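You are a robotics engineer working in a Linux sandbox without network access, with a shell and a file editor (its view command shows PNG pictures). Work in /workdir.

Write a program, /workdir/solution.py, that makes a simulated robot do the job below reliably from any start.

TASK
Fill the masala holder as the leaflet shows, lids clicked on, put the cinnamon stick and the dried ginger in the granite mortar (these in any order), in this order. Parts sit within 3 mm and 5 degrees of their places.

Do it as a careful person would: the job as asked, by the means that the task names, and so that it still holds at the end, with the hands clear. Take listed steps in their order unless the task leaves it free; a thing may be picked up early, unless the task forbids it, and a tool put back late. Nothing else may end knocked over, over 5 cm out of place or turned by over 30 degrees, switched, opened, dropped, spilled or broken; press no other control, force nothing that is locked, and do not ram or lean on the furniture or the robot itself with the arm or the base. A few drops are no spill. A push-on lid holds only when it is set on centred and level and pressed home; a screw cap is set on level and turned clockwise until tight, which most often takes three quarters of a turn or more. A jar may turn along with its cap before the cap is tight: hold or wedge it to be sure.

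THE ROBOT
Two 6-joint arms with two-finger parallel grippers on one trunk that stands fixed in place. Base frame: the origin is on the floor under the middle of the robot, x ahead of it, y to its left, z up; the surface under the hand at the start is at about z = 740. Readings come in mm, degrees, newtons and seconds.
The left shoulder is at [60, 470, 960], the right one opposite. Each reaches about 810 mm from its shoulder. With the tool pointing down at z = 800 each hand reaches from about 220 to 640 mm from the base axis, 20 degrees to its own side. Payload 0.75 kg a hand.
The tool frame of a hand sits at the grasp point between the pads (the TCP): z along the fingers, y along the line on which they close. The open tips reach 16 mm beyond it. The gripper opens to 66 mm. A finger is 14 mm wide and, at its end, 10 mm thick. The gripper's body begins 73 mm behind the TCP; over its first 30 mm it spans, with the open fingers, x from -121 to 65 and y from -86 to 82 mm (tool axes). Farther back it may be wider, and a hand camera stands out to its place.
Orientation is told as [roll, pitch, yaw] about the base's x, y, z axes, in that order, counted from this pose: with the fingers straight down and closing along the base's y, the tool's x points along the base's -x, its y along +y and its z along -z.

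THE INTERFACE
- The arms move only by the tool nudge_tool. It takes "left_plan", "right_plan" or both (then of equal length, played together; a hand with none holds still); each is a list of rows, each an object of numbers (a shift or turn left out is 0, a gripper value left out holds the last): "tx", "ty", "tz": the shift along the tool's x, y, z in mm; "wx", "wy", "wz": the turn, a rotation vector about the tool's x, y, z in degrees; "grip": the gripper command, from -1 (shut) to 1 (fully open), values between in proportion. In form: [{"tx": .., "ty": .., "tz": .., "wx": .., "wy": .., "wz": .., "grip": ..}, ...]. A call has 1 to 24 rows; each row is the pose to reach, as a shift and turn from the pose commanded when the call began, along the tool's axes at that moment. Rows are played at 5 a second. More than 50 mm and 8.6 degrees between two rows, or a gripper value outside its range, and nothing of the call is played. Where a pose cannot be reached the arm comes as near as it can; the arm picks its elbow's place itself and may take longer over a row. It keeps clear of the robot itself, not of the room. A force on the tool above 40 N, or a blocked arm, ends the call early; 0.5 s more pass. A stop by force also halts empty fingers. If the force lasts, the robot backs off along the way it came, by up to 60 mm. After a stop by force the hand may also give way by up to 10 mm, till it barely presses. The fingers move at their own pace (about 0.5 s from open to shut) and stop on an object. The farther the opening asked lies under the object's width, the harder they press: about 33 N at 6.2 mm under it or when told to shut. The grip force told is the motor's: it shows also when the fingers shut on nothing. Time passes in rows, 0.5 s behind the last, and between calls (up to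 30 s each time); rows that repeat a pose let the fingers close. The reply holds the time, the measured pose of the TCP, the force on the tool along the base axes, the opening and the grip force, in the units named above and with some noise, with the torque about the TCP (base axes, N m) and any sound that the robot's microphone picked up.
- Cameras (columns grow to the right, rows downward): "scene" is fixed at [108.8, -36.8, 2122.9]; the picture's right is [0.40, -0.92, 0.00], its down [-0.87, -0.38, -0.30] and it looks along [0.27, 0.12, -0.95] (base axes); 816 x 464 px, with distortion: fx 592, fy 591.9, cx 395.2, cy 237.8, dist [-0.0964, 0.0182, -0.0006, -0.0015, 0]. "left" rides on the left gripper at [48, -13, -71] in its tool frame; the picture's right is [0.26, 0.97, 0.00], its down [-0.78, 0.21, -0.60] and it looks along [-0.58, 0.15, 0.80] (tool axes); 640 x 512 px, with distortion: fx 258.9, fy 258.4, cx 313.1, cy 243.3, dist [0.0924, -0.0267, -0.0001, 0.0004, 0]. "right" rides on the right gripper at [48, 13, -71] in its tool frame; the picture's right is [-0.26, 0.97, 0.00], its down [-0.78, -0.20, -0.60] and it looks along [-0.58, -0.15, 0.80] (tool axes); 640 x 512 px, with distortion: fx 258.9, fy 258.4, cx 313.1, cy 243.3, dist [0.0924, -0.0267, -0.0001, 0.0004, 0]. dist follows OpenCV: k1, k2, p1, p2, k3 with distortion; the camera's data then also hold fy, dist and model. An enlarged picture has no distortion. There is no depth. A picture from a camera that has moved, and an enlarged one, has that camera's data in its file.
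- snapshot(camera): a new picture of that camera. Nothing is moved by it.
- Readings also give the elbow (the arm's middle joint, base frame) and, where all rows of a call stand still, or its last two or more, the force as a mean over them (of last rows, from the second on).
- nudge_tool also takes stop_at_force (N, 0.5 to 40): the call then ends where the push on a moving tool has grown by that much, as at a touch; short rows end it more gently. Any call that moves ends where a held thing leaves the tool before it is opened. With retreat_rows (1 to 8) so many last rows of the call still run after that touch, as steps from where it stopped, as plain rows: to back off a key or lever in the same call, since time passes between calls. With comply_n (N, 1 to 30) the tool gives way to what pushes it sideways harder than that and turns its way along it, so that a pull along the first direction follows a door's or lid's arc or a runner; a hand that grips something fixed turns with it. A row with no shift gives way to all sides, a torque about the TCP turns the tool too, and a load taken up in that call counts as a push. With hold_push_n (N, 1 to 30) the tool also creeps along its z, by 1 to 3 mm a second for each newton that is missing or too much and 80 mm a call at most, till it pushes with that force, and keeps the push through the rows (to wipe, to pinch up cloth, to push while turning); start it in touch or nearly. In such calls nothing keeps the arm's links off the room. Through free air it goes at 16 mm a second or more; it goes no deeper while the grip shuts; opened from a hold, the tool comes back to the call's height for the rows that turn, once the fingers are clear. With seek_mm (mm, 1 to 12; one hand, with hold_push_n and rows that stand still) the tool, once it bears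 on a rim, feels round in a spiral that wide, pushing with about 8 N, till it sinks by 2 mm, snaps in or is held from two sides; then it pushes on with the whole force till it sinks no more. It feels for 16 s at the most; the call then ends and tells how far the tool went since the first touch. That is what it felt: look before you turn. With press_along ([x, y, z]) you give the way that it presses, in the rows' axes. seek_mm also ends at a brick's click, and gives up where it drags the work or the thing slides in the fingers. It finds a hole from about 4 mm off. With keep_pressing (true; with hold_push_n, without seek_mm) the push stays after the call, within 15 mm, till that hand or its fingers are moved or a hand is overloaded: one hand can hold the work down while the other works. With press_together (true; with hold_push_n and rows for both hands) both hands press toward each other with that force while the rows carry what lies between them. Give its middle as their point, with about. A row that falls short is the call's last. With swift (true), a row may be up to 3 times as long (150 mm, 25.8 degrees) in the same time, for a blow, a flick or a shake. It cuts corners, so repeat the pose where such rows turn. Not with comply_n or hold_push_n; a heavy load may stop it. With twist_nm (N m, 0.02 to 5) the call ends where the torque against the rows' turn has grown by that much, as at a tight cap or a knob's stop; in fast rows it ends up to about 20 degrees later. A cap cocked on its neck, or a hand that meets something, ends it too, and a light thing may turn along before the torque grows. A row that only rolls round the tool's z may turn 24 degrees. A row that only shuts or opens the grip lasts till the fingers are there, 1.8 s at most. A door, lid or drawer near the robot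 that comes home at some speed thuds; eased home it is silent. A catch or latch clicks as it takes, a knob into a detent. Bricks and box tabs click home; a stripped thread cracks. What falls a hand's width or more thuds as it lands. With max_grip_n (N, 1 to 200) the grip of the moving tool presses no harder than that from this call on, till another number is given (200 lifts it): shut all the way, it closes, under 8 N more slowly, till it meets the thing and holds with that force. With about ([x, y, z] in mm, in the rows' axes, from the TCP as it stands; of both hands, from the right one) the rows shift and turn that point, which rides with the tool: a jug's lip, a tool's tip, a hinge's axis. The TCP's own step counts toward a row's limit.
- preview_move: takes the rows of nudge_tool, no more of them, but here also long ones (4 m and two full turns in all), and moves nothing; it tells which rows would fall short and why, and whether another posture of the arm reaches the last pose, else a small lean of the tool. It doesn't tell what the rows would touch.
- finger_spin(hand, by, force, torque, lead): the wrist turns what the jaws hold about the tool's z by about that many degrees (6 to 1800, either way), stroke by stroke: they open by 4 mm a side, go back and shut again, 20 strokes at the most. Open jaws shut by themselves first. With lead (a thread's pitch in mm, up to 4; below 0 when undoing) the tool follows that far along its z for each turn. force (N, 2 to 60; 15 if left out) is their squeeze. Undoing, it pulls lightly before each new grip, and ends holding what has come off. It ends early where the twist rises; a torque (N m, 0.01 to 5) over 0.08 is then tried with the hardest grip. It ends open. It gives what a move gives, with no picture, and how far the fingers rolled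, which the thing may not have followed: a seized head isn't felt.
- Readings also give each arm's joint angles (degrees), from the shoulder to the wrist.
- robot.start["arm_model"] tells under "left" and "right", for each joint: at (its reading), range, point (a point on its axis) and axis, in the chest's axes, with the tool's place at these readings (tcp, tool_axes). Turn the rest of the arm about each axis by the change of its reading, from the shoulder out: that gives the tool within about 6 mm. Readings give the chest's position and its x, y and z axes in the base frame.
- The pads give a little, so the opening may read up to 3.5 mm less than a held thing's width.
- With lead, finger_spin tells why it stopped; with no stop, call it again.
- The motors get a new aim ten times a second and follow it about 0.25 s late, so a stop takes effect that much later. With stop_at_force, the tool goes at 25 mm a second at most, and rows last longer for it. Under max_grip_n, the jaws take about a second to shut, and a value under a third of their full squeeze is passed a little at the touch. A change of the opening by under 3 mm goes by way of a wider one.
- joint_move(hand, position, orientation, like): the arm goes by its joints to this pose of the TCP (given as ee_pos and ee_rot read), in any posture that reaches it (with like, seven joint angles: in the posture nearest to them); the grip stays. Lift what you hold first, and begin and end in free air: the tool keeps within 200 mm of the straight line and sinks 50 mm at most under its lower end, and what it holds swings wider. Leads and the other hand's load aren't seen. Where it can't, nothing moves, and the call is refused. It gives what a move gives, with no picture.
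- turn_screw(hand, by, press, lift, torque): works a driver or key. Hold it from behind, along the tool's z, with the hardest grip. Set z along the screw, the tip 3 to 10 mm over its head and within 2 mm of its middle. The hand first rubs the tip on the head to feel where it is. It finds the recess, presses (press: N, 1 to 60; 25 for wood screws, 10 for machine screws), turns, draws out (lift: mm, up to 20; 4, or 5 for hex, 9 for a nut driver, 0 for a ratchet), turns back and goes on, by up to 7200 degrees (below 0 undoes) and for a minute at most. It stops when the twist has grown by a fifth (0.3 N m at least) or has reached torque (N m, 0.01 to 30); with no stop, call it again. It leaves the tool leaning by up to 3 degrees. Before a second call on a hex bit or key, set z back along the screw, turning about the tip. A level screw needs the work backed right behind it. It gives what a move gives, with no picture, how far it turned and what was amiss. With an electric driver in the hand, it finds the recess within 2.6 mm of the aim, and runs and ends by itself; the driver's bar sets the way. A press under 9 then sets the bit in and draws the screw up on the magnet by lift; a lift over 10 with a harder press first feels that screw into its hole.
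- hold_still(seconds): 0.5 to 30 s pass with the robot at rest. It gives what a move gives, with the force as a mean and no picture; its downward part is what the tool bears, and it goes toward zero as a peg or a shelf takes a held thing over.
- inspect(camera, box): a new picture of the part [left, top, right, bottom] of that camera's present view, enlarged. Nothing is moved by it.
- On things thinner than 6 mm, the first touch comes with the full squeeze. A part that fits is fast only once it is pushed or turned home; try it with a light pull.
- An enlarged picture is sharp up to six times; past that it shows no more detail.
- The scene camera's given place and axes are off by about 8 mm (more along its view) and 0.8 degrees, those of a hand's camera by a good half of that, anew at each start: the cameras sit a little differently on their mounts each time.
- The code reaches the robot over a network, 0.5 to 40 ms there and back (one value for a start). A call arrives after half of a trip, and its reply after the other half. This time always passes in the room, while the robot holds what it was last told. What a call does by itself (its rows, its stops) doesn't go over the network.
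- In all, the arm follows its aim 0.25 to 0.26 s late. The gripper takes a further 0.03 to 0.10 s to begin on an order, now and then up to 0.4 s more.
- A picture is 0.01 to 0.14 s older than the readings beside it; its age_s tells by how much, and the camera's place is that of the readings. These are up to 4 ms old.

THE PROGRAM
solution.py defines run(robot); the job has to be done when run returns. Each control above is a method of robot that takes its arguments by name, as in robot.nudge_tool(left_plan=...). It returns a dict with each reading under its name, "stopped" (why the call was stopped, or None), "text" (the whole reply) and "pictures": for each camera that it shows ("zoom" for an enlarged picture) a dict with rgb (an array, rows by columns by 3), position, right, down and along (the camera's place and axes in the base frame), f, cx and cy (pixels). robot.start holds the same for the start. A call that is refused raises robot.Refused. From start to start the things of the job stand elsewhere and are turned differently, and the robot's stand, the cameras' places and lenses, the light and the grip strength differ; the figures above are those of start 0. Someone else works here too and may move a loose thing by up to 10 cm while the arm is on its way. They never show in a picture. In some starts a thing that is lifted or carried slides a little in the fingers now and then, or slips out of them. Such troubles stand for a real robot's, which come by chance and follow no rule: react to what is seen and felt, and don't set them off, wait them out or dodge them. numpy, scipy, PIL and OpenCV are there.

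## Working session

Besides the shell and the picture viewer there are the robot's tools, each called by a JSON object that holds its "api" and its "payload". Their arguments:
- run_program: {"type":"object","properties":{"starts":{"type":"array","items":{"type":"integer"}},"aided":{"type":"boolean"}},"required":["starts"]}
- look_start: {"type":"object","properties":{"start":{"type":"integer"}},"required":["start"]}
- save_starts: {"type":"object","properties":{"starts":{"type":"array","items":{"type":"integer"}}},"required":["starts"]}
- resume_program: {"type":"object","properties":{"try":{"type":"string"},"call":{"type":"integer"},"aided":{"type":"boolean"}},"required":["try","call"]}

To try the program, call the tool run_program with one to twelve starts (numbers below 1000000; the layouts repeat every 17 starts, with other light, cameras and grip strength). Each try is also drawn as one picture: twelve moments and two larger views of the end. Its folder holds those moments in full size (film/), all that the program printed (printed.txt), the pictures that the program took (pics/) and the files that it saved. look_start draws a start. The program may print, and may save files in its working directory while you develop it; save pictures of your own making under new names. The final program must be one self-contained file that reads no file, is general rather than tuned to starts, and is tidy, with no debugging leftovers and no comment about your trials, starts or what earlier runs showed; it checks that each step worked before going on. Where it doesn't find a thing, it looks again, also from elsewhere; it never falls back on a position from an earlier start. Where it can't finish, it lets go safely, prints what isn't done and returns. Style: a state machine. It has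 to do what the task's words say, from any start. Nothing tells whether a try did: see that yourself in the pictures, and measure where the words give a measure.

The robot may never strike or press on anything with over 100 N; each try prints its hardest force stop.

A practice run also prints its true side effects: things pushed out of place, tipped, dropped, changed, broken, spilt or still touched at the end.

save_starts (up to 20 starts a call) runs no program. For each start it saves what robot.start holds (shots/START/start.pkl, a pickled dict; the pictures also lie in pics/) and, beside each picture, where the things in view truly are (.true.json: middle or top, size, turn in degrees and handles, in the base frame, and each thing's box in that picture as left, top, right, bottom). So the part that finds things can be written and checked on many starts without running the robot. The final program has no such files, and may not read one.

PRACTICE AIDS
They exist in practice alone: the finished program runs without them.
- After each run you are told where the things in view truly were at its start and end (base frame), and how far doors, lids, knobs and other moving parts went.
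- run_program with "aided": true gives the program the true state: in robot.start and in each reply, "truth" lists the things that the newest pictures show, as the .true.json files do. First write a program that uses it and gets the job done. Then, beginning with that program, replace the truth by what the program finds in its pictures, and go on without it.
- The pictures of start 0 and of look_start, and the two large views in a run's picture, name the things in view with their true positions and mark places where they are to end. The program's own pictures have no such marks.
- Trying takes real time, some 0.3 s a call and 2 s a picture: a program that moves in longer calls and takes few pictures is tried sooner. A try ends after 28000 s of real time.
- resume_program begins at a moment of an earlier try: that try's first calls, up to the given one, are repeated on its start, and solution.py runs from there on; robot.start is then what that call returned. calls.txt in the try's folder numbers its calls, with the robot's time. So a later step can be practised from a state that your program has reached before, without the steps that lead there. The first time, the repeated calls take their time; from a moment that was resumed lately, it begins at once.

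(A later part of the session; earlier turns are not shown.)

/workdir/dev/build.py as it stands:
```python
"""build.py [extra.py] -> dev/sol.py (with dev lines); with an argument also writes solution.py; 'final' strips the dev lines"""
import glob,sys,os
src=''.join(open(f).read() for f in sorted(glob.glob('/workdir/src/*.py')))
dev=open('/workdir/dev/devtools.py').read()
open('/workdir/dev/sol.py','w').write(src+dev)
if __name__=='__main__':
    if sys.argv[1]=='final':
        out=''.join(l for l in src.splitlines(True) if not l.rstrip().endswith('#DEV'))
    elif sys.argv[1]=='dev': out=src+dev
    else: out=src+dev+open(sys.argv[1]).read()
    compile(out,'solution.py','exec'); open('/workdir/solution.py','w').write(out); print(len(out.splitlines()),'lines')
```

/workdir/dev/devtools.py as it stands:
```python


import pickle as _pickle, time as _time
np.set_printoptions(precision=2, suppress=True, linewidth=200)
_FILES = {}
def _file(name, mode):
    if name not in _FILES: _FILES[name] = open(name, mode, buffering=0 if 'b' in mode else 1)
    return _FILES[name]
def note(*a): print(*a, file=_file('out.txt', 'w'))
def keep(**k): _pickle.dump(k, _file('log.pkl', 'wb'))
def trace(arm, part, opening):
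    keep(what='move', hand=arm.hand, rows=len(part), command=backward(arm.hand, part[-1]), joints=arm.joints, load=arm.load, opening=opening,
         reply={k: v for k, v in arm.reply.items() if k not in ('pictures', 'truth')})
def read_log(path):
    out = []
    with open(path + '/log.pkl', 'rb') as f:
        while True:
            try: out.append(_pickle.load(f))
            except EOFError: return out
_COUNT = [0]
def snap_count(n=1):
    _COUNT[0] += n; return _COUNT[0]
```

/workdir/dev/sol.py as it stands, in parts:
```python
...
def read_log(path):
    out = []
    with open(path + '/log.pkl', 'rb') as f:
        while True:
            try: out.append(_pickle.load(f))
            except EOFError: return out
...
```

{"api": "run_program", "payload": {"starts": [9,4]}}

```text
start 9: the program ran to its end; ended at 536 s after 358 calls; force stops 0; side effects: none; picture: runs/013_start9/film.png
truly, at the start (base frame, mm): teak masala holder middle [447.0, 68.0, 756.0], turned -90.0 degrees; clove tin middle [267.0, 461.0, 772.0], turned -105.0 degrees; cardamom tin middle [399.0, 506.0, 769.0], turned 19.0 degrees; pepper tin middle [281.0, 232.0, 772.0], turned -30.0 degrees; tea leaf tin middle [662.0, 174.0, 766.0], turned 45.0 degrees; granite mortar middle [299.0, -250.0, 773.0], turned -66.0 degrees; granite pestle middle [520.0, -212.0, 760.0], turned -90.0 degrees; wooden scoop middle [421.0, -282.0, 755.0], turned 149.0 degrees; steel tin lid middle [537.0, 542.0, 747.0], turned 145.0 degrees; steel tin lid middle [637.0, 81.0, 751.0], turned -42.0 degrees; steel tin lid middle [560.0, 362.0, 753.0], turned 123.0 degrees; steel tin lid middle [632.0, 268.0, 751.0], turned -12.0 degrees; cinnamon stick middle [279.0, 67.0,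 754.0], turned 103.0 degrees; dried ginger middle [296.0, -29.0, 754.0], turned 113.0 degrees; cream work board middle [432.0, 68.0, 745.0], turned -90.0 degrees
truly, at the end (base frame, mm): teak masala holder middle [445.0, 68.0, 756.0], turned -90.0 degrees; clove tin middle [509.0, 188.0, 780.0], turned -155.0 degrees; cardamom tin middle [512.0, 107.0, 780.0], turned -49.0 degrees; pepper tin middle [512.0, 27.0, 780.0], turned 41.0 degrees; tea leaf tin middle [511.0, -51.0, 780.0], turned 25.0 degrees; granite mortar middle [399.0, 151.0, 781.0], turned -154.0 degrees; granite pestle middle [424.0, -6.0, 768.0], turned -90.0 degrees; wooden scoop middle [372.0, -7.0, 763.0], turned -90.0 degrees; steel tin lid middle [509.0, 188.0, 803.0], turned 104.0 degrees; steel tin lid middle [511.0, -51.0, 803.0], turned -61.0 degrees; steel tin lid middle [512.0, 107.0, 803.0], turned 104.0 degrees; steel tin lid middle [512.0, 27.0, 803.0], turned -41.0 degrees; cinnamon stick middle [398.0, 151.0, 779.0], turned 139.0 degrees; dried ginger middle [397.0, 150.0, 795.0], turned 139.0 degrees

start 4: the program ran to its end; ended at 595 s after 381 calls; force stops 0; side effects: none; picture: runs/013_start4/film.png
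truly, at the start (base frame, mm): teak masala holder middle [461.0, 62.0, 756.0], turned -87.0 degrees; clove tin middle [349.0, 466.0, 772.0], turned 38.0 degrees; cardamom tin middle [347.0, 332.0, 772.0], turned 25.0 degrees; pepper tin middle [308.0, 203.0, 772.0], turned 162.0 degrees; tea leaf tin middle [553.0, 353.0, 772.0], turned 49.0 degrees; granite mortar middle [388.0, -180.0, 773.0], turned -88.0 degrees; granite pestle middle [546.0, -215.0, 760.0], turned -87.0 degrees; wooden scoop middle [325.0, -278.0, 755.0], turned -149.0 degrees; steel tin lid middle [545.0, 523.0, 747.0], turned -4.0 degrees; steel tin lid middle [633.0, 184.0, 752.0], turned -58.0 degrees; steel tin lid middle [428.0, 470.0, 753.0], turned -84.0 degrees; steel tin lid middle [627.0, 274.0, 752.0], turned -30.0 degrees; cinnamon stick middle [466.0, -141.0, 754.0], turned 138.0 degrees; dried ginger middle [283.0, -38.0, 754.0], turned 45.0 degrees; cream work board middle [446.0, 61.0, 745.0], turned -87.0 degrees
truly, at the end (base frame, mm): teak masala holder middle [460.0, 62.0, 756.0], turned -87.0 degrees; clove tin middle [521.0, 185.0, 780.0], turned 12.0 degrees; cardamom tin middle [525.0, 106.0, 780.0], turned 6.0 degrees; pepper tin middle [528.0, 25.0, 780.0], turned 97.0 degrees; tea leaf tin middle [533.0, -55.0, 780.0], turned -9.0 degrees; granite mortar middle [411.0, 144.0, 781.0], turned 22.0 degrees; granite pestle middle [443.0, -13.0, 768.0], turned -87.0 degrees; wooden scoop middle [390.0, -17.0, 763.0], turned -87.0 degrees; steel tin lid middle [521.0, 185.0, 803.0], turned -39.0 degrees; steel tin lid middle [533.0, -55.0, 804.0], turned -46.0 degrees; steel tin lid middle [525.0, 106.0, 803.0], turned -111.0 degrees; steel tin lid middle [528.0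, 25.0, 802.0], turned -55.0 degrees; cinnamon stick middle [398.0, 141.0, 783.0], turned -72.0 degrees; dried ginger middle [414.0, 147.0, 779.0], turned -66.0 degrees
```

```bash
cd /workdir
cut -c1-230 runs/013_start9/out.txt | head -150
```

```text
   0.0 wake
  13.2 survey
    [('mortar', [297.0, -237.0, 746.0], 0), ('tea', [657.0, 189.0, 740.0], 0), ('cardamom', [392.0, 517.0, 744.0], 9), ('clove', [261.0, 474.0, 746.0], 0), ('pepper', [276.0, 245.0, 746.0], 0), ('lid', [553.0, 376.0, 746.0], 0), (
  13.2 calibrate
    view left [-49.  26.  90.   3.  67.  -0.] off [20.7   2.2  -4.58  2.1   0.07 -3.17] support 0.94 355 worst 0.1 fingers 0.99 [-2.88  0.08  0.32]
    view left [-28.  32.  91. -27.  46. 153.] off [ 0.26  1.97  3.67  0.31 -0.21  0.34] support 0.97 397 worst 2.5 fingers 0.98 [-2.9   0.14  0.2 ]
    view left [ -69.   36.   67.   26.   64. -144.] off [-4.41 -0.79 -2.    0.26  1.24  0.38] support 0.98 487 worst 3.0 fingers 0.97 [-2.74  0.26  0.35]
    view left [-34.   1. 130. -32.  35.  43.] off [ 1.14 -1.53 -1.78 -0.12  0.19 -0.26] support 0.94 392 worst 3.5 fingers 1.00 [-3.01  0.28  0.14]
    view left [-66.   5. 125.  20.  26. -68.] off [-4.63  1.06 -1.97 -0.25  0.24  0.15] support 0.94 372 worst 3.4 fingers 0.91 [-2.97  0.25  0.14]
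    view left [-41.  46.  56.   5.  79. 121.] off [-0.97  0.32  1.59  0.1   0.27  0.06] support 0.99 332 worst 3.5 fingers 0.97 [-2.98  0.31  0.11]
    view left [-60.  49.  39.   0.  95. -87.] off [ 2.36 -0.02 -1.38  0.07  0.23 -0.11] support 0.99 394 worst 3.7 fingers 0.97 [-2.96  0.28  0.22]
    offsets [ 0.5  -0.15  0.24 -1.51  1.67 -1.82] flex [-0.    0.   -0.02  0.5  -0.04  0.  ] base [ 1.97 12.82  1.97] mount [ 0.6  -1.13 -0.38] [ 0.23 -0.15 -0.22]
    view right [59. 24. 87. -1. 59.  4.] off [ 22.34   6.08 -13.17  -0.75  -1.08  -1.33] support 0.98 446 worst 0.0 fingers 0.93 [-2.34  2.93 -2.96]
    view right [  38.   54.   49.   23.   64. -138.] off [-1.81 -6.59  1.48 -0.05 -0.09  0.46] support 0.99 431 worst 0.4 fingers 0.93 [-2.33  2.93 -2.94]
    view right [ 70.  50.  57. -24.  61. 101.] off [ 0.66 -2.28 -2.5  -0.52  0.13 -0.23] support 0.94 352 worst 0.9 fingers 0.86 [-2.45  2.99 -3.05]
    view right [ 40.  23.  96.  10.  38. -96.] off [ 0.39 -0.49  1.26  0.28 -0.02  0.07] support 0.99 458 worst 1.3 fingers 0.96 [-2.31  2.96 -2.94]
    view right [ 51.  41.  52.  -3.  92. -43.] off [-1.01  0.38  0.38  0.56 -0.28  0.04] support 1.00 483 worst 2.0 fingers 1.00 [-2.34  2.99 -2.9 ]
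    view right [57. 44. 61.  7. 68. 35.] off [-0.25  0.3  -0.52  0.05  0.19  0.15] support 0.99 326 worst 2.2 fingers 0.95 [-2.21  2.78 -3.  ]
    view right [ 44.  19. 105.  28.  45. -34.] off [-1.33  0.78 -0.01  0.02  0.23  0.06] support 1.00 434 worst 2.2 fingers 1.00 [-2.2   2.83 -2.86]
    offsets [ 0.81 -0.24  0.36 -0.05 -1.09 -0.43] flex [-0.    0.02  0.04  0.15  0.53 -0.  ] base [ 2.63 10.09  3.12] mount [ 1.72  2.99 -2.56] [-0.08  0.1   0.03]
 130.0 choose
    cardamom left to cardamom tin tilt 0 effort 1.0
 130.0 approach
    found [ 3.69 -5.09  1.39] lean 10.6 (9.0) yaw -0.1 support 0.80 133
 140.7 grasp
    at [-0.69 -0.08 -1.61] dz 1.5
    width 42.6 32.8
 145.5 carry
 152.9 aim
    in hand [-0.21 -1.31  1.47 -0.25  0.62  0.02] support 0.74 108 width 42.6
    holder [ 1.97 -0.03  2.26 -0.09 -0.02  0.07] support 0.99 156
 152.9 insert
    above [-0.6  0.8 15. ] 0.3 [1.1, -0.9, 0.3]
    trimmed [-0.2  0.2 10.1] 0.0 [1.9, -1.2, 0.1]
    entered [ 0.  -0.6  7.5] 0.2 [-0.5, 1.0, 0.1]
    down [ 0.5 -0.7 -0.9] 0.2 [-1.3, 1.0, 0.2]
 159.4 release
 163.3 check
    check [ 0.35  0.24 -0.89] lean 1.4 yaw 50.2 support 0.84 140 holder 0.99 178 [ 0.04 -0.29  2.7  -0.05  0.   -0.03]
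 163.3 choose
    clove left to clove tin tilt 0 effort 1.6
 163.3 approach
    found [ 2.16 -3.14  1.3 ] lean 0.4 (0.0) yaw -0.0 support 0.68 113
 170.3 grasp
    at [-0.22  0.24 -1.14] dz 1.1
    width 42.7 33.4
 175.8 carry
 183.2 aim
    in hand [-0.05 -0.59  0.52  0.47  0.35  0.01] support 0.74 106 width 42.7
    holder [-0.11  0.34  2.39 -0.06  0.22  0.  ] support 0.98 86
 183.2 insert
    above [-0.7  0.  15.8] 0.5 [0.4, -0.6, 0.4]
    trimmed [-0.2  0.  12.8] 0.4 [1.9, -1.1, 0.5]
    entered [-0.5  0.3  5.2] 0.4 [-0.9, 1.2, 0.1]
    down [-0.   0.5 -1.8] 0.4 [1.2, -0.4, 5.5]
 188.2 release
 192.1 check
    check [ 0.83 -0.96 -1.58] lean 1.5 yaw 40.0 support 0.80 134 holder 0.99 108 [ 0.18 -0.23  2.67 -0.09  0.27 -0.02]
 192.1 choose
    pepper left to pepper tin tilt 15 effort 2.7
 192.1 approach
    found [-0.46  0.94  0.1 ] lean 0.6 (0.0) yaw -0.0 support 0.77 130
 197.4 grasp
    at [ 0.52  0.44 -0.28] dz 0.1
    width 43.0 33.1
 201.3 carry
 210.1 aim
    in hand [-0.28 -1.    2.04  0.11  0.18 -0.01] support 0.70 104 width 43.0
    holder [-0.94 -0.27  1.11  0.01 -0.05 -0.05] support 1.00 122
 210.1 insert
    above [-0.7  0.9 15.4] 0.4 [0.4, -1.6, 0.8]
    trimmed [-0.2  0.2 10.6] 0.1 [2.1, -1.2, -0.1]
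    entered [0.6 0.9 7.3] 0.1 [-0.8, -0.4, 0.5]
    down [ 0.5  0.5 -0.2] 0.1 [-1.0, 2.0, 2.3]
 216.4 release
 220.0 check
    check [-0.41 -0.38 -0.33] lean 0.8 yaw 40.2 support 0.72 121 holder 0.99 150 [-0.02 -0.4   1.56 -0.02 -0.07 -0.04]
 220.0 choose
    tea left to tea tin tilt 30 effort 5.2
 220.0 approach
    found [ 1.26 -2.8   0.73] lean 0.2 (0.0) yaw -0.0 support 0.75 126
 223.6 grasp
    at [ 1.74 -0.39  2.86] dz -3.3
    width 42.7 32.8
 231.3 carry
 237.7 aim
    in hand [ 0.52 -1.03  0.99 -0.29  0.22  0.  ] support 0.76 115 width 42.8
    holder [-0.83  0.88  0.63 -0.03 -0.21 -0.03] support 0.98 62
 237.7 insert
    above [-2.2  0.9 14.1] 0.3 [0.4, -1.3, 0.2]
    trimmed [-0.4 -0.1 13.4] 0.2 [1.4, -0.6, 0.7]
    entered [-0.  -0.2  6.3] 0.4 [0.6, 0.4, 1.3]
    down [ 0.5 -0.7 -0.6] 0.2 [-1.8, 1.8, 0.7]
 242.3 release
 246.1 check
    check [ 0.41 -0.61 -0.63] lean 0.8 yaw 39.9 support 0.60 102 holder 0.96 46 [ 0.31 -0.71  0.6   0.03 -0.14  0.08]
 246.1 choose
    lid left to lid on the clove tin tilt 0 effort 1.2
 246.1 approach
    found [ 2.54 -5.17  1.32] lean 0.1 (0.0) yaw -0.0 support 0.63 49
 253.9 grasp
    at [-0.25  0.15 -0.78] dz 0.8
    width 50.2 32.6
 259.4 carry
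 266.1 aim
    in hand [ 1.01 -0.78  1.21  0.26 -2.02  0.01] support 0.79 58 width 50.2
    holder [2.01 0.7  2.48 0.06 0.12 0.08] support 0.99 128
    tin [-0.73 -0.34 -0.26] support 0.69 51
 266.1 insert
    above [ 0.9 -1.2 17.4] 0.5 [-3.4, 2.3, -0.6]
    trimmed [-0.3 -0.  16.9] 0.3 [-3.1, 2.4, 1.1]
    entered [ 0.5 -0.5  8.1] 0.2 [-0.1, 1.2, 2.8]
    down [2.  0.1 0.5] 0.3 [0.6, -0.6, 8.0]
    press [ 1.5  0.5 -0.7] 0.2 [-0.1, 0.6, 6.9] [-0.1  0.2  0.4 -0.3  0.1  0. ] [] []
    press [ 1.2  0.7 -0.8] 0.1 [-0.1, 1.6, 13.3] [-0.1  0.8  0.5 -0.6  0.3  0. ] [] []
    press [ 1.2  0.8 -1. ] 0.1 [3.2, -0.6, 19.7] [-0.2  1.4  0.5 -0.8  0.5 -0.1] [] []
    press [ 0.8  0.7 -1.6] 0.3 [5.0, 0.0, 22.4] [-0.3  1.9  0.6 -0.9  0.5  0.1] [] []
    press [ 0.5  0.8 -1.7] 0.5 [5.2, 0.3, 23.0] [-0.3  2.5  0.8 -0.7  0.4  0.2] [] []
    press [ 0.4  0.8 -1.8] 0.6 [3.9, -0.4, 24.8] [-0.4  3.1  0.8 -0.5  0.5  0.1] [] []
    press [-0.   0.9 -2.7] 0.7 [3.1, 1.8, 27.3] [-0.4  3.6  0.9 -0.5  0.5  0.3] [] []
    press [ -1.8   2.2 -10.3] 1.5 [2.1, 2.5, 27.6] [-0.5  3.3  1.2 -0.5 -0.4  0.1] [] []
 282.6 release
 286.6 check
    check [-0.49 -1.88  1.82] lean 1.8 yaw 60.8 support 0.87 68 holder 0.99 142 [ 0.08 -0.17  2.98  0.06  0.14  0.04]
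 286.6 choose
    lid left to lid on the cardamom tin tilt 7 effort 1.4
 286.6 approach
    found [ 1.68 -3.2   2.59] lean 0.1 (0.0) yaw -0.0 support 0.94 73
 289.2 grasp
    at [-0.48  0.23 -0.42] dz 0.5
    width 50.2 32.8
 293.8 carry
 299.0 aim
    in hand [ 1.2  -0.74 -0.4   0.08 -1.82 -0.  ] support 0.65 48 width 50.2
    holder [-0.93 -0.66  2.03  0.06  0.06 -0.03] support 0.99 164
    tin [ 0.97 -0.5   0.94] support 0.91 88
 299.0 insert
    above [ 0.4 -0.8 16.6] 0.2 [-4.2, 3.8, 0.3]
    trimmed [-0.  -0.2 16.5] 0.2 [-2.9, 2.6, -0.1]
    entered [ 1.5 -0.9  8.2] 0.2 [1.4, -0.7, 1.1]
    down [ 1.4 -0.4 -0.1] 0.4 [2.1, -0.7, 7.4]
    press [ 1.4 -0.2 -1. ] 0.3 [-0.2, 0.6, 8.6] [-0.   0.1  0.2 -0.3  0.3  0. ] [] []
    press [ 1.2 -0.1 -1.2] 0.3 [2.9, -1.6, 13.5] [-0.1  0.8  0.2 -0.3  0.7 -0.1] [] []
    press [ 0.4  0.3 -1.6] 0.1 [1.4, 0.2, 14.2] [-0.1  1.3  0.5 -0.4  0.5 -0. ] [] []
    press [ 0.4  0.4 -1.7] 0.2 [2.4, 0.0, 18.8] [-0.2  1.9  0.5 -0.2  0.6 -0.1] [] []
    press [-0.4  0.8 -5.9] 0.5 [1.2, 0.8, 18.3] [-0.2  2.   0.8 -0.1  0.5 -0.2] [] []
    press [ -1.8   1.9 -11.6] 1.1 [0.9, 1.3, 19.0] [-0.2  2.   0.9 -0.2 -0.2 -0.1] [] []
    press [ -1.4   1.7 -14.1] 1.0 [-1.8, 3.0, 25.1] [-0.2  2.4  1.  -0.4 -0.4 -0. ] [] []
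    press [ -0.7   1.3 -14.7] 0.8 [-3.7, 3.6, 27.5] [-0.2  2.9  1.1 -0.3 -0.7 -0. ] [] []
 315.0 release
```

View /workdir/runs/013_start9/film.png

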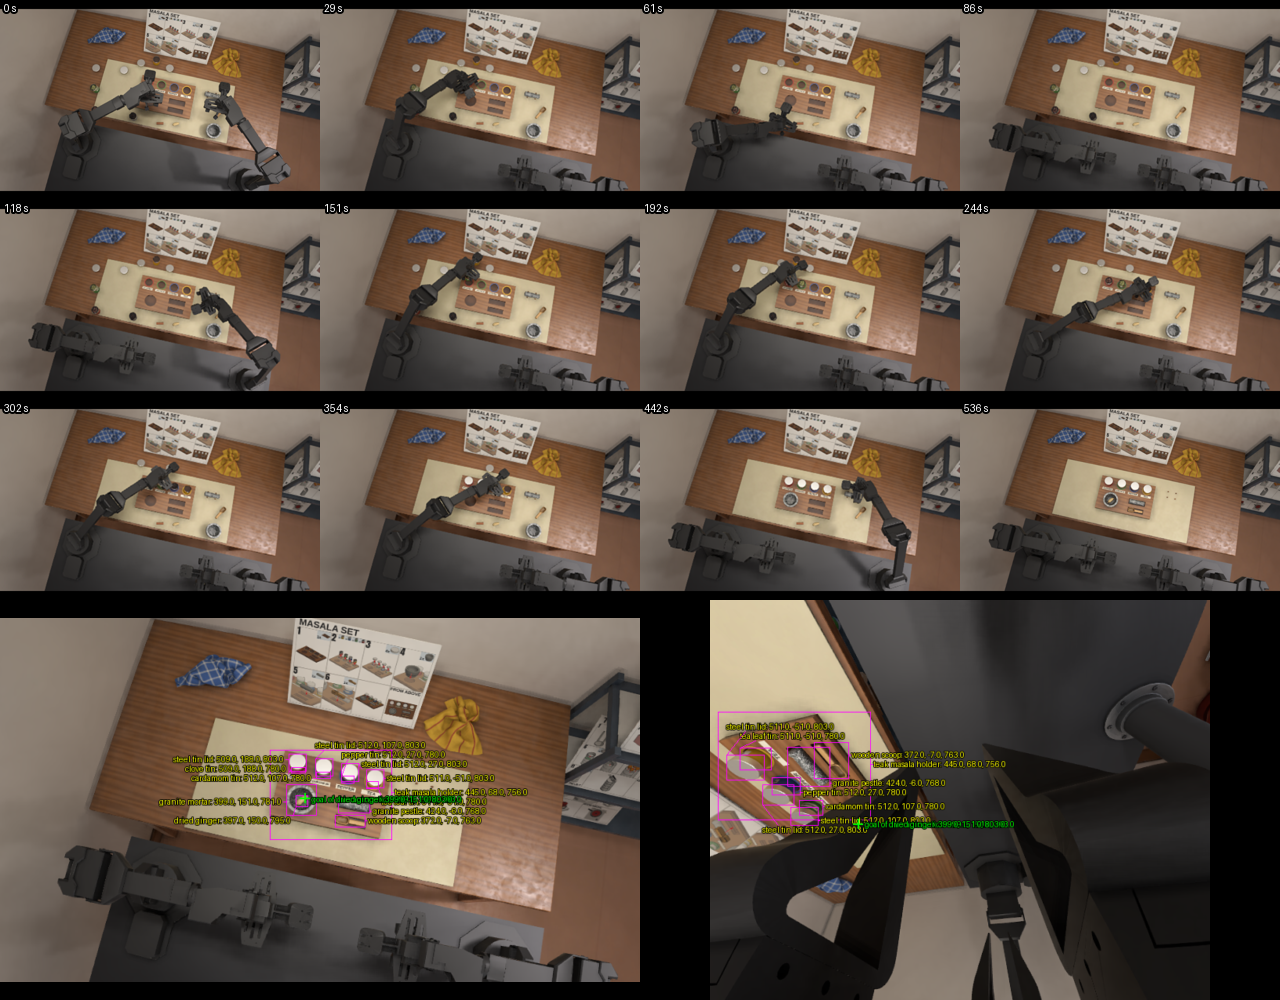

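```bash
cd /workdir && cat > /tmp/k5.py <<'EOF'
import build,sys,collections
from sol import *
for s in (9,4):
    L=read_log(f'runs/013_start{s}')
    seen=collections.Counter()
    for e in L:
        if e['what']!='move': continue
        r=e['reply']
        for l in r['text'].splitlines():
            k=l.split(':')[0]
            if not k.startswith(('left','right','time_s','chest')): print(s,r['time_s'],l,[x for x in r if not x.startswith(('left','right','chest'))],r[e['hand']+'_wrist_force'])
EOF
./py /tmp/k5.py | cut -c1-250; cut -c1-200 runs/013_start9/out.txt | tail -n +151 | grep -v -E '^ +[0-9.]+ (choose|approach|grasp|carry|aim|insert|release|check)'; cat runs/013_start9/printed.txt; head -5 runs/013_start9/calls.txt
```

```text
9 273.9 heard: snap ['stopped', 'text', 'time_s', 'heard'] [0.5, -0.1, 12.7]
9 305.3 heard: snap ['stopped', 'text', 'time_s', 'heard'] [-2.1, 1.9, 6.3]
9 340.0 heard: snap ['stopped', 'text', 'time_s', 'heard'] [-1.3, 2.4, 5.2]
9 379.7 heard: snap ['stopped', 'text', 'time_s', 'heard'] [2.3, -2.5, 10.1]
4 304.7 heard: snap ['stopped', 'text', 'time_s', 'heard'] [-0.4, -0.1, 10.7]
4 351.1 heard: snap ['stopped', 'text', 'time_s', 'heard'] [0.4, 1.2, 15.4]
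4 380.1 heard: snap ['stopped', 'text', 'time_s', 'heard'] [0.1, 0.8, 11.4]
4 390.6 heard: pop ['stopped', 'text', 'time_s', 'heard'] [0.1, -1.4, -2.4]
4 391.5 heard: snap ['stopped', 'text', 'time_s', 'heard'] [2.8, -1.8, -1.4]
    check [0.43 0.14 1.61] lean 1.6 yaw 50.5 support 0.94 73 holder 1.00 175 [ 0.22 -0.08  2.29  0.06  0.06 -0.05]
    lid left to lid on the pepper tin tilt 15 effort 2.4
    found [ 0.29 -3.58  3.4 ] lean 9.4 (6.8) yaw -0.2 support 0.92 72
    at [1.37 0.55 1.54] dz -1.7
    width 50.6 33.3
    in hand [ 3.04 -1.   -1.12 -0.69 -1.29 -0.02] support 0.75 55 width 50.6
    holder [-0.56 -0.08  1.44 -0.01 -0.08 -0.06] support 0.99 140
    tin [0.02 0.36 0.05] support 0.75 85
    above [ 0.1  0.6 14.7] 0.1 [-0.1, 0.4, 0.8]
    trimmed [-0.4  0.2 12.8] 0.2 [-2.4, 2.6, 0.8]
    entered [ 1.6 -1.   7.7] 0.5 [-0.3, 0.1, 2.5]
    down [ 1.3 -0.9 -0.2] 0.4 [-3.4, 2.8, 5.0]
    press [ 1.3 -0.3 -2. ] 0.2 [3.2, -2.5, 7.5] [ 0.1 -0.1  0.5 -0.4  0.2  0. ] [] []
    press [ 1.3 -0.4 -2.4] 0.4 [6.4, -6.1, 14.1] [ 0.   0.7  0.1 -0.5  0.9 -0. ] [] []
    press [ 1.2 -0.2 -2.2] 0.4 [1.0, 0.3, 12.5] [-0.1  1.1  0.6 -0.4  0.9  0. ] [] []
    press [ 1.2  0.2 -2.2] 0.5 [6.1, -4.2, 14.3] [-0.1  1.9  0.2 -0.6  1.5 -0.1] [] []
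    press [-0.2  0.9 -5.5] 0.8 [8.8, -6.8, 18.0] [-0.2  2.1  0.6 -0.4  1.2 -0.4] [] []
    press [-0.7  1.8 -7.6] 1.0 [3.6, -1.3, 20.0] [-0.2  2.5  0.7 -0.6  0.7 -0. ] [] []
    press [ -2.3   2.3 -14.4] 1.6 [-4.5, 4.6, 23.9] [-0.3  2.3  1.3 -0.3 -0.5 -0.2] [] []
    press [ -0.9   0.9 -14.7] 1.4 [-9.4, 11.1, 25.5] [-0.3  2.7  1.6 -0.2 -0.8 -0.1] [] []
    check [  1.91  -1.4  -15.29] lean 1.6 yaw 50.4 support 0.16 7 holder 1.00 152 [-0.3  -0.61  1.75  0.01 -0.09  0.01]
    lid left to lid on the tea tin tilt 38 effort 7.2
    found [-0.13 -1.46  2.18] lean 7.6 (5.6) yaw -0.2 support 0.92 72
    at [-1.47  0.3  -0.74] dz 1.4
    width 50.0 33.0
    in hand [ 3.59 -0.69 -4.48  0.23  1.33 -0.  ] support 0.68 48 width 49.9
    holder [-1.73 -0.3   0.73  0.04 -0.11  0.17] support 1.00 48
    tin [ 0.24 -0.3  -0.36] support 0.71 80
    above [ 0.5  0.8 15. ] 0.4 [3.2, -4.6, -2.3]
    trimmed [-0.   0.3 16. ] 0.7 [4.4, -4.6, -1.7]
    entered [ 1.8 -0.1 10.5] 0.8 [0.7, -0.5, 3.3]
    search [0. 0. 0.] [0.2 0.6 8.6] 1.1 [-3.9, 4.4, 3.0]
    down [ 0.8 -0.4  1.9] 0.2 [-1.5, 2.5, 3.5]
    press [ 1.3 -0.9 -0.3] 0.4 [1.2, -1.5, 8.8] [-0.2 -0.2  0.6  0.   0.4  0.1] [] []
    press [ 1.4 -0.6 -0.6] 0.4 [2.3, -2.5, 10.1] [-0.1  0.4  0.7 -0.3  1.   0.6] [] ['heard']
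    press [ 1.3 -0.8 -0.8] 0.4 [6.5, -5.2, 11.2] [-0.1  0.9  1.  -0.1  1.2  0.1] [] []
    press [ 0.8 -0.7 -0.9] 0.3 [4.3, -4.9, 15.4] [-0.2  1.5  1.   0.6  1.5 -0.6] [] []
    press [ 0.8 -0.4 -1.3] 0.2 [6.0, -6.9, 16.2] [-0.2  2.1  1.1  0.1  1.5  0.1] [] []
    press [ 0.7  0.2 -2.7] 0.2 [3.3, -2.5, 18.4] [-0.2  2.6  1.1  0.1  1.5  0. ] [] []
    press [ 0.9  0.3 -3. ] 0.2 [4.6, -4.5, 21.4] [-0.2  3.1  1.4  0.1  1.3  0.1] [] []
    press [ 0.1  1.4 -7.8] 0.6 [0.3, 0.9, 22.1] [-0.4  3.4  1.4  0.6  1.2 -0.8] [] []
    check [ -1.78  -1.51 -10.96] lean 1.5 yaw 29.6 support 0.70 34 holder 1.00 22 [ 0.22 -0.87  0.89  0.06 -0.12  0.19]
    mortar right to mortar tilt 38 effort 5.1
    found [ 2.54 -0.61  1.71] lean 0.6 (0.0) yaw -0.0 support 0.64 89
    at [0.07 0.04 0.46] dz -0.4
    width 13.2 32.7
    in hand [ 1.65  0.59 -1.69  1.07 -2.62  0.08] support 0.42 37 width 12.7
    holder [ 1.57 -0.48 -2.39 -0.4  -0.34 -0.43] support 0.98 107
    above [-0.9 -2.3 11.8] 1.1 [-3.9, -8.1, -3.4]
    trimmed [0.  0.4 9.1] 0.5 [-2.8, -5.5, -4.8]
    entered [-0.3 -0.   4.9] 0.6 [1.6, 0.8, -3.8]
    down [-0.6 -0.6  0. ] 0.7 [-0.4, -1.8, 3.0]
    check [ 2.68 -0.91  1.26] lean 0.8 yaw 139.8 support 0.68 88 holder 0.82 117 [-0.73  0.12 -1.23 -0.17 -0.1   0.43]
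    pestle right to pestle tilt 7 effort 3.3
    found [ 2.69  2.29 -0.88] lean 0.1 (0.0) yaw 0.2 support 0.69 95
    at [ 0.03 -1.13 -1.24] dz 1.2
    width 25.7 32.8
    in hand [ 0.96 -0.05  2.54  0.   -0.97 -0.44] support 0.78 82 width 25.7
    holder [-0.37  0.94 -0.39 -0.23 -0.14 -0.05] support 0.94 211
    above [ 1.2 -1.1 15.4] 0.5 [0.8, 0.9, 0.6]
    trimmed [ 0.6  1.2 10.3] 0.7 [-0.8, -0.6, -0.3]
    entered [2.1 1.8 5.4] 0.7 [0.8, 0.7, -0.3]
    down [1.8 1.4 2.9] 0.4 [-3.8, -6.1, 4.7]
    check [-0.59  0.57  0.19] lean 1.6 yaw 0.3 support 0.80 110 holder 0.94 258 [ 0.1  -0.07  0.04 -0.12 -0.15 -0.03]
    scoop right to scoop tilt 0 effort 2.5
    found [3.93 0.67 1.01] lean 0.1 (0.0) yaw -0.7 support 0.77 84
    at [ 0.46 -0.55 -0.97] dz 1.0
    width 24.9 32.5
    in hand [ 1.63 -0.2   2.17 -0.3  -1.07  0.13] support 0.90 79 width 24.9
    holder [ 0.81 -0.17 -1.21 -0.15  0.03  0.16] support 0.87 113
    above [ 0.5 -1.3 14.2] 0.6 [-0.2, -0.5, 0.7]
    trimmed [ 0.1 -0.4 12.9] 0.5 [-0.3, -0.2, 1.1]
    entered [ 0.4 -0.   4.5] 0.5 [0.9, 1.2, 0.8]
    down [ 0.6 -0.   4.1] 0.2 [-3.6, -4.8, 10.0]
    check [-0.73 -0.22 -1.53] lean 0.6 yaw 0.2 support 0.92 96 holder 0.81 159 [-0.58  0.08  0.   -0.12  0.09 -0.01]
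    cinnamon left to cinnamon in the mortar tilt 0 effort 1.7
    found [-0.6   1.24 -0.81] lean 0.0 (0.0) yaw -0.0 support 1.00 64
    at [ 1.    0.76 -0.73] dz 0.7
    width 13.2 33.0
    in hand [ 1.93 -0.97 -4.39  0.01  1.37  0.5 ] support 0.82 30 width 13.2
    holder [ 0.38  0.9   1.18 -0.03  0.08  0.12] support 0.97 35
 508.5 set_down
    check [0.22 0.41 0.96] lean 0.2 yaw 49.9 support 0.00 0 holder 0.97 106 [ 0.28 -0.79  0.93 -0.12  0.08 -0.15]
    ginger left to ginger in the mortar tilt 0 effort 1.7
    found [-1.11  0.67 -0.05] lean 0.0 (0.0) yaw 0.4 support 0.71 36
    at [0.48 0.64 1.27] dz -1.3
    width 15.6 33.0
    in hand [-0.28 -0.2  -2.03 -0.01 -3.08  0.3 ] support 0.37 12 width 15.6
    holder [-0.22  0.6   1.18 -0.07  0.09  0.15] support 0.92 35
 526.6 set_down
    check [ 1.64  0.8  -1.17] lean 0.5 yaw 50.1 support 0.00 0 holder 0.97 111 [ 0.37 -0.5   1.12 -0.14  0.14 -0.15]
1 1.7 s joint_move
2 4.0 s nudge_tool
3 6.9 s nudge_tool
4 8.1 s joint_move
5 10.0 s nudge_tool
```

```bash
cd /workdir && cut -c1-200 runs/013_start4/out.txt | grep -v -E '^ +[0-9.]+ (choose|approach|grasp|carry|aim|release|check)' | sed -n '5,20p;75,150p'
```

```text
    view left [-49.  30.  83.   3.  70.   0.] off [ -1.65  -7.8  -14.27  -1.76   1.17  -1.3 ] support 0.94 385 worst 0.0 fingers 0.99 [-4.46  5.13 -3.58]
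    view left [-19.  34.  78. -27.  62. 154.] off [-6.69  2.66  1.28  0.27 -0.29 -0.45] support 0.89 400 worst 1.5 fingers 0.89 [-4.45  5.   -3.51]
    view left [ -66.   40.   62.   23.   69. -141.] off [-1.73  9.08  2.05  0.2   0.99  0.29] support 0.98 479 worst 1.9 fingers 0.96 [-4.43  5.07 -3.52]
    view left [-32.   5. 125. -33.  40.  44.] off [ 1.54 -0.8  -1.7   0.05 -0.12 -0.24] support 0.94 393 worst 2.2 fingers 0.99 [-4.68  4.99 -3.7 ]
    view left [-62.   7. 122.  15.  29. -62.] off [-3.26 -0.93  0.42 -0.36 -0.14 -0.08] support 0.96 379 worst 3.1 fingers 0.92 [-4.72  5.05 -3.8 ]
    view left [-39.  52.  43.   3.  89. 123.] off [-0.72  0.04  1.07 -0.18  0.3   0.15] support 0.99 314 worst 3.0 fingers 0.96 [-4.7   4.97 -3.72]
    view left [-36.  28.  91.  -3.  53.  86.] off [-0.69 -0.81 -0.02 -0.23  0.5   0.16] support 1.00 364 worst 3.3 fingers 0.88 [-4.68  4.96 -3.81]
    offsets [-0.85  0.11 -0.19  0.74 -1.76 -2.39] flex [0.   0.02 0.03 0.44 0.2  0.  ] base [-3.37  6.17  2.68] mount [-1.24  3.67 -4.56] [0.12 0.26 0.02]
    view right [58. 23. 88. -1. 58.  4.] off [ 21.13   0.53 -20.63   0.64  -4.43   4.65] support 0.93 418 worst 0.1 fingers 0.98 [-7.49  3.97 -2.43]
    view right [  37.   56.   47.   20.   67. -142.] off [-6.42  2.92  4.03 -0.66 -0.55  0.72] support 0.91 402 worst 0.3 fingers 0.94 [-7.48  4.12 -2.37]
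    view right [ 75.  49.  49. -26.  73.  99.] off [ 0.67 -3.03 -4.69 -0.43  0.06 -0.21] support 0.96 385 worst 1.4 fingers 0.89 [-7.92  4.34 -2.57]
    view right [  39.   24.   94.    8.   41. -100.] off [ 0.19 -1.18  1.76  0.41  0.06 -0.07] support 0.99 475 worst 1.8 fingers 0.96 [-7.9   4.44 -2.58]
    view right [ 49.  45.  44.  -3.  98. -43.] off [-0.01  0.64  0.65  0.83 -0.63  0.05] support 0.99 480 worst 3.8 fingers 0.96 [-7.87  4.41 -2.5 ]
    view right [61. 40. 73. -7. 45. 82.] off [ 0.18  0.62 -0.86 -0.07 -0.13 -0.12] support 0.96 377 worst 3.3 fingers 0.91 [-7.68  4.14 -2.55]
    view right [56. 46. 57.  4. 72. 32.] off [-0.72  0.03 -0.51  0.13  0.04  0.27] support 0.99 314 worst 3.1 fingers 0.98 [-7.71  4.13 -2.66]
    offsets [-0.64  0.6  -1.16  2.77 -2.52  2.9 ] flex [ 0.   -0.    0.03  0.11  0.53 -0.  ] base [-12.19   0.87   2.75] mount [-4.12  4.52 -2.67] [ 0.18 -0.14  0.05]
    lid left to lid on the clove tin tilt 0 effort 1.3
    found [ 1.03 -3.62  2.03] lean 1.2 (5.3) yaw -0.0 support 1.00 78
    at [ 0.19  0.01 -1.23] dz 1.2
    width 50.9 32.9
    in hand [ 1.42 -0.64 -2.76  0.44 -0.64  0.  ] support 0.64 49 width 50.9
    holder [ 3.95 -0.01  1.29  0.03  0.16 -0.14] support 0.97 116
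    tin [1.38 0.2  0.27] support 0.77 46
 298.7 insert
    above [ 1.8  0.1 17.6] 0.7 [-3.5, 3.2, 0.2]
    trimmed [ 0.1 -0.1 17. ] 0.4 [-2.8, 1.3, -0.4]
    entered [-0.5  0.2  8.9] 0.7 [-2.1, 0.4, 1.9]
    down [ 0.2 -0.4 -0.2] 0.1 [-0.4, -0.1, 10.7]
    press [ 0.5  0.2 -1. ] 0.1 [-1.1, 0.2, 15.7] [-0.   0.4  0.1 -0.  -0.1 -0.1] [] []
    press [ 0.5  0.2 -0.9] 0.2 [-2.5, 0.2, 15.1] [ 0.   1.   0.2 -0.1 -0.1 -0.1] [] []
    press [ 0.6  0.2 -0.9] 0.2 [-0.8, 0.1, 18.4] [ 0.   1.6  0.2 -0.1  0.1 -0.1] [] []
    press [ 0.3  0.3 -3.7] 0.2 [-2.9, 2.2, 18.8] [ 0.   1.9  0.3 -0.1  0.1 -0.3] [] []
    press [-0.4  0.8 -7.4] 0.5 [-0.7, 0.5, 18.4] [ 0.   2.   0.6 -0.1  0.  -0.3] [] []
    press [ -1.4   1.2 -13.3] 0.6 [1.1, -0.8, 20.9] [ 0.   2.2  0.3 -0.3  0.3 -0.3] [] []
    press [ -1.4   1.6 -16.4] 0.8 [-1.9, 2.2, 23.6] [-0.   2.4  0.6 -0.4 -0.2  0.1] [] []
    press [ -0.7   1.  -16.2] 0.8 [-7.9, 6.0, 26.6] [-0.1  2.8  1.1 -0.4 -0.9 -0.1] [] []
    check [ -0.35   0.56 -14.01] lean 1.4 yaw 60.3 support 0.44 29 holder 0.98 122 [ 0.03 -0.4   1.32  0.01  0.15 -0.05]
    lid left to lid on the cardamom tin tilt 7 effort 1.7
    found [ 1.49 -2.6   2.17] lean 0.1 (0.0) yaw -0.0 support 0.88 68
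    at [ 0.18 -0.28  0.25] dz -0.3
    width 50.4 32.6
    in hand [ 2.79 -0.73 -0.86  0.08 -2.11 -0.01] support 0.79 59 width 50.4
    holder [-0.68 -0.37  0.78  0.03  0.13  0.02] support 0.97 140
    tin [-0.86  0.6   0.5 ] support 0.71 66
 333.3 insert
    above [ 0.2 -1.  17.4] 0.5 [-2.2, 0.6, 0.1]
    trimmed [-1.  -1.3 14.7] 0.4 [-2.2, 0.8, 1.3]
    entered [ 0.7 -0.3 10.1] 0.1 [-4.6, 3.7, 6.2]
    search [0. 0. 0.] [ 0.7 -0.1  9.7] 0.1 [-0.6, 0.5, 6.5]
    search [0. 0. 0.] [-0.8  0.1  9.5] 0.6 [-4.4, 2.8, 6.1]
    search [1.3 0.  0. ] [1.2 0.3 9.2] 0.2 [-0.4, 1.2, 4.7]
    search [0.65 1.13 0.  ] [0.8 0.5 9.1] 0.4 [-4.5, 4.1, 5.7]
    search [-0.65  1.13  0.  ] [-1.4  1.6  7.5] 0.9 [-2.3, 2.2, 4.9]
    down [0.8 0.6 0.3] 0.1 [0.5, -0.2, 5.0]
    press [ 1.7  0.3 -1. ] 0.4 [-0.5, 0.6, 12.7] [-0.1  0.6 -0.2 -0.4  0.5 -0.2] [] []
    press [ 1.3  0.4 -1.2] 0.3 [6.3, -2.4, 13.5] [-0.2  1.2 -0.  -0.4  0.7 -0.2] [] []
    press [ 1.   0.4 -2. ] 0.2 [5.5, -3.3, 16.9] [-0.2  1.7  0.1 -0.6  0.8 -0.2] [] []
    press [ 1.4  0.1 -2.2] 0.3 [0.9, 1.7, 18.6] [-0.2  2.1  0.5 -0.7  0.9 -0.2] [] []
    press [ 1.1 -0.  -2.5] 0.5 [9.3, -4.8, 22.0] [-0.3  2.7  0.5 -0.7  1.2 -0.3] [] []
    press [ 1.1  0.1 -2.6] 0.8 [5.5, -1.5, 23.8] [-0.4  3.1  1.  -0.6  1.1 -0.3] [] []
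    press [ 0.7  0.5 -3. ] 0.9 [3.9, -0.4, 24.3] [-0.4  3.8  1.  -0.8  1.2 -0.3] [] []
    press [ 0.3  0.8 -4.1] 1.0 [4.7, 1.4, 26.5] [-0.4  4.2  1.1 -0.7  1.1 -0.2] [] []
    check [-1.3  -1.82  2.26] lean 2.0 yaw 50.6 support 0.94 73 holder 0.99 161 [ 0.01 -0.38  0.74 -0.    0.1   0.  ]
    lid left to lid on the pepper tin tilt 23 effort 2.6
    found [-1.49 -1.79  2.79] lean 12.6 (8.8) yaw -0.3 support 0.99 77
    at [0.31 0.79 0.14] dz -0.3
    width 50.1 33.2
    in hand [ 3.46 -0.55 -1.71 -0.27 -1.91 -0.02] support 0.64 47 width 50.1
    holder [-1.04 -0.36  0.19 -0.07 -0.01 -0.06] support 0.98 123
    tin [0.85 0.38 0.21] support 0.69 76
 375.5 insert
    above [ 0.4  0.1 16.2] 0.3 [-4.0, 3.6, -0.1]
    trimmed [ 0.4  0.1 16.2] 0.3 [-4.0, 3.6, -0.1]
    entered [1.3 0.2 7.7] 0.1 [-2.3, 1.9, 1.3]
    down [1.3 0.1 1.3] 0.2 [-2.7, 2.1, 7.4]
    press [ 1.5 -0.6  0.1] 0.5 [1.3, 0.3, 10.8] [-0.1  0.4 -0.1 -0.1  0.7  0.1] [] []
    press [ 1.8 -0.2 -0.4] 0.6 [-0.6, 2.2, 14.6] [-0.2  1.  -0.  -0.3  1.1  0. ] [] []
    press [ 1.3  0.1 -0.2] 0.5 [1.0, 1.2, 13.9] [-0.2  1.6  0.2 -0.5  1.1 -0. ] [] []
    press [ 1.1  0.3 -0.2] 0.6 [-0.2, 1.7, 18.7] [-0.2  2.1  0.4 -0.6  1.1  0. ] [] []
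    press [ 0.9  0.2 -0.3] 0.7 [2.2, 0.9, 23.4] [-0.2  2.7  0.5 -0.8  1.3  0.2] [] []
    press [ 0.8  0.4 -0.4] 0.8 [2.4, 0.3, 24.0] [-0.2  3.3  0.7 -0.7  1.1  0.1] [] []
    press [ 0.7  0.5 -0.5] 0.8 [0.8, 0.7, 25.9] [-0.2  3.9  0.7 -0.7  1.2  0.1] [] []
    press [ -1.5   2.2 -10.3] 1.6 [-0.8, 4.2, 22.5] [-0.4  3.5  1.1 -0.4  0.6 -0. ] [] []
    check [ -2.13  -2.7  -12.52] lean 1.0 yaw 40.5 support 0.21 9 holder 0.91 124 [-0.12 -0.28 -0.01 -0.09  0.01  0.04]
    lid left to lid on the tea tin tilt 45 effort 8.4
    found [-0.12 -0.65  0.74] lean 11.9 (7.7) yaw -0.2 support 0.91 71
    at [-0.81  0.75 -1.72] dz 1.6
    width 50.4 32.6
    in hand [ 2.37 -0.55 -0.6   0.41 -0.75  0.  ] support 0.72 52 width 50.4
    holder [-0.85 -1.8  -0.31 -0.04  0.03  0.59] support 0.96 25
SETBACK Setback('the holder is not where it was')
 410.4 recover
```

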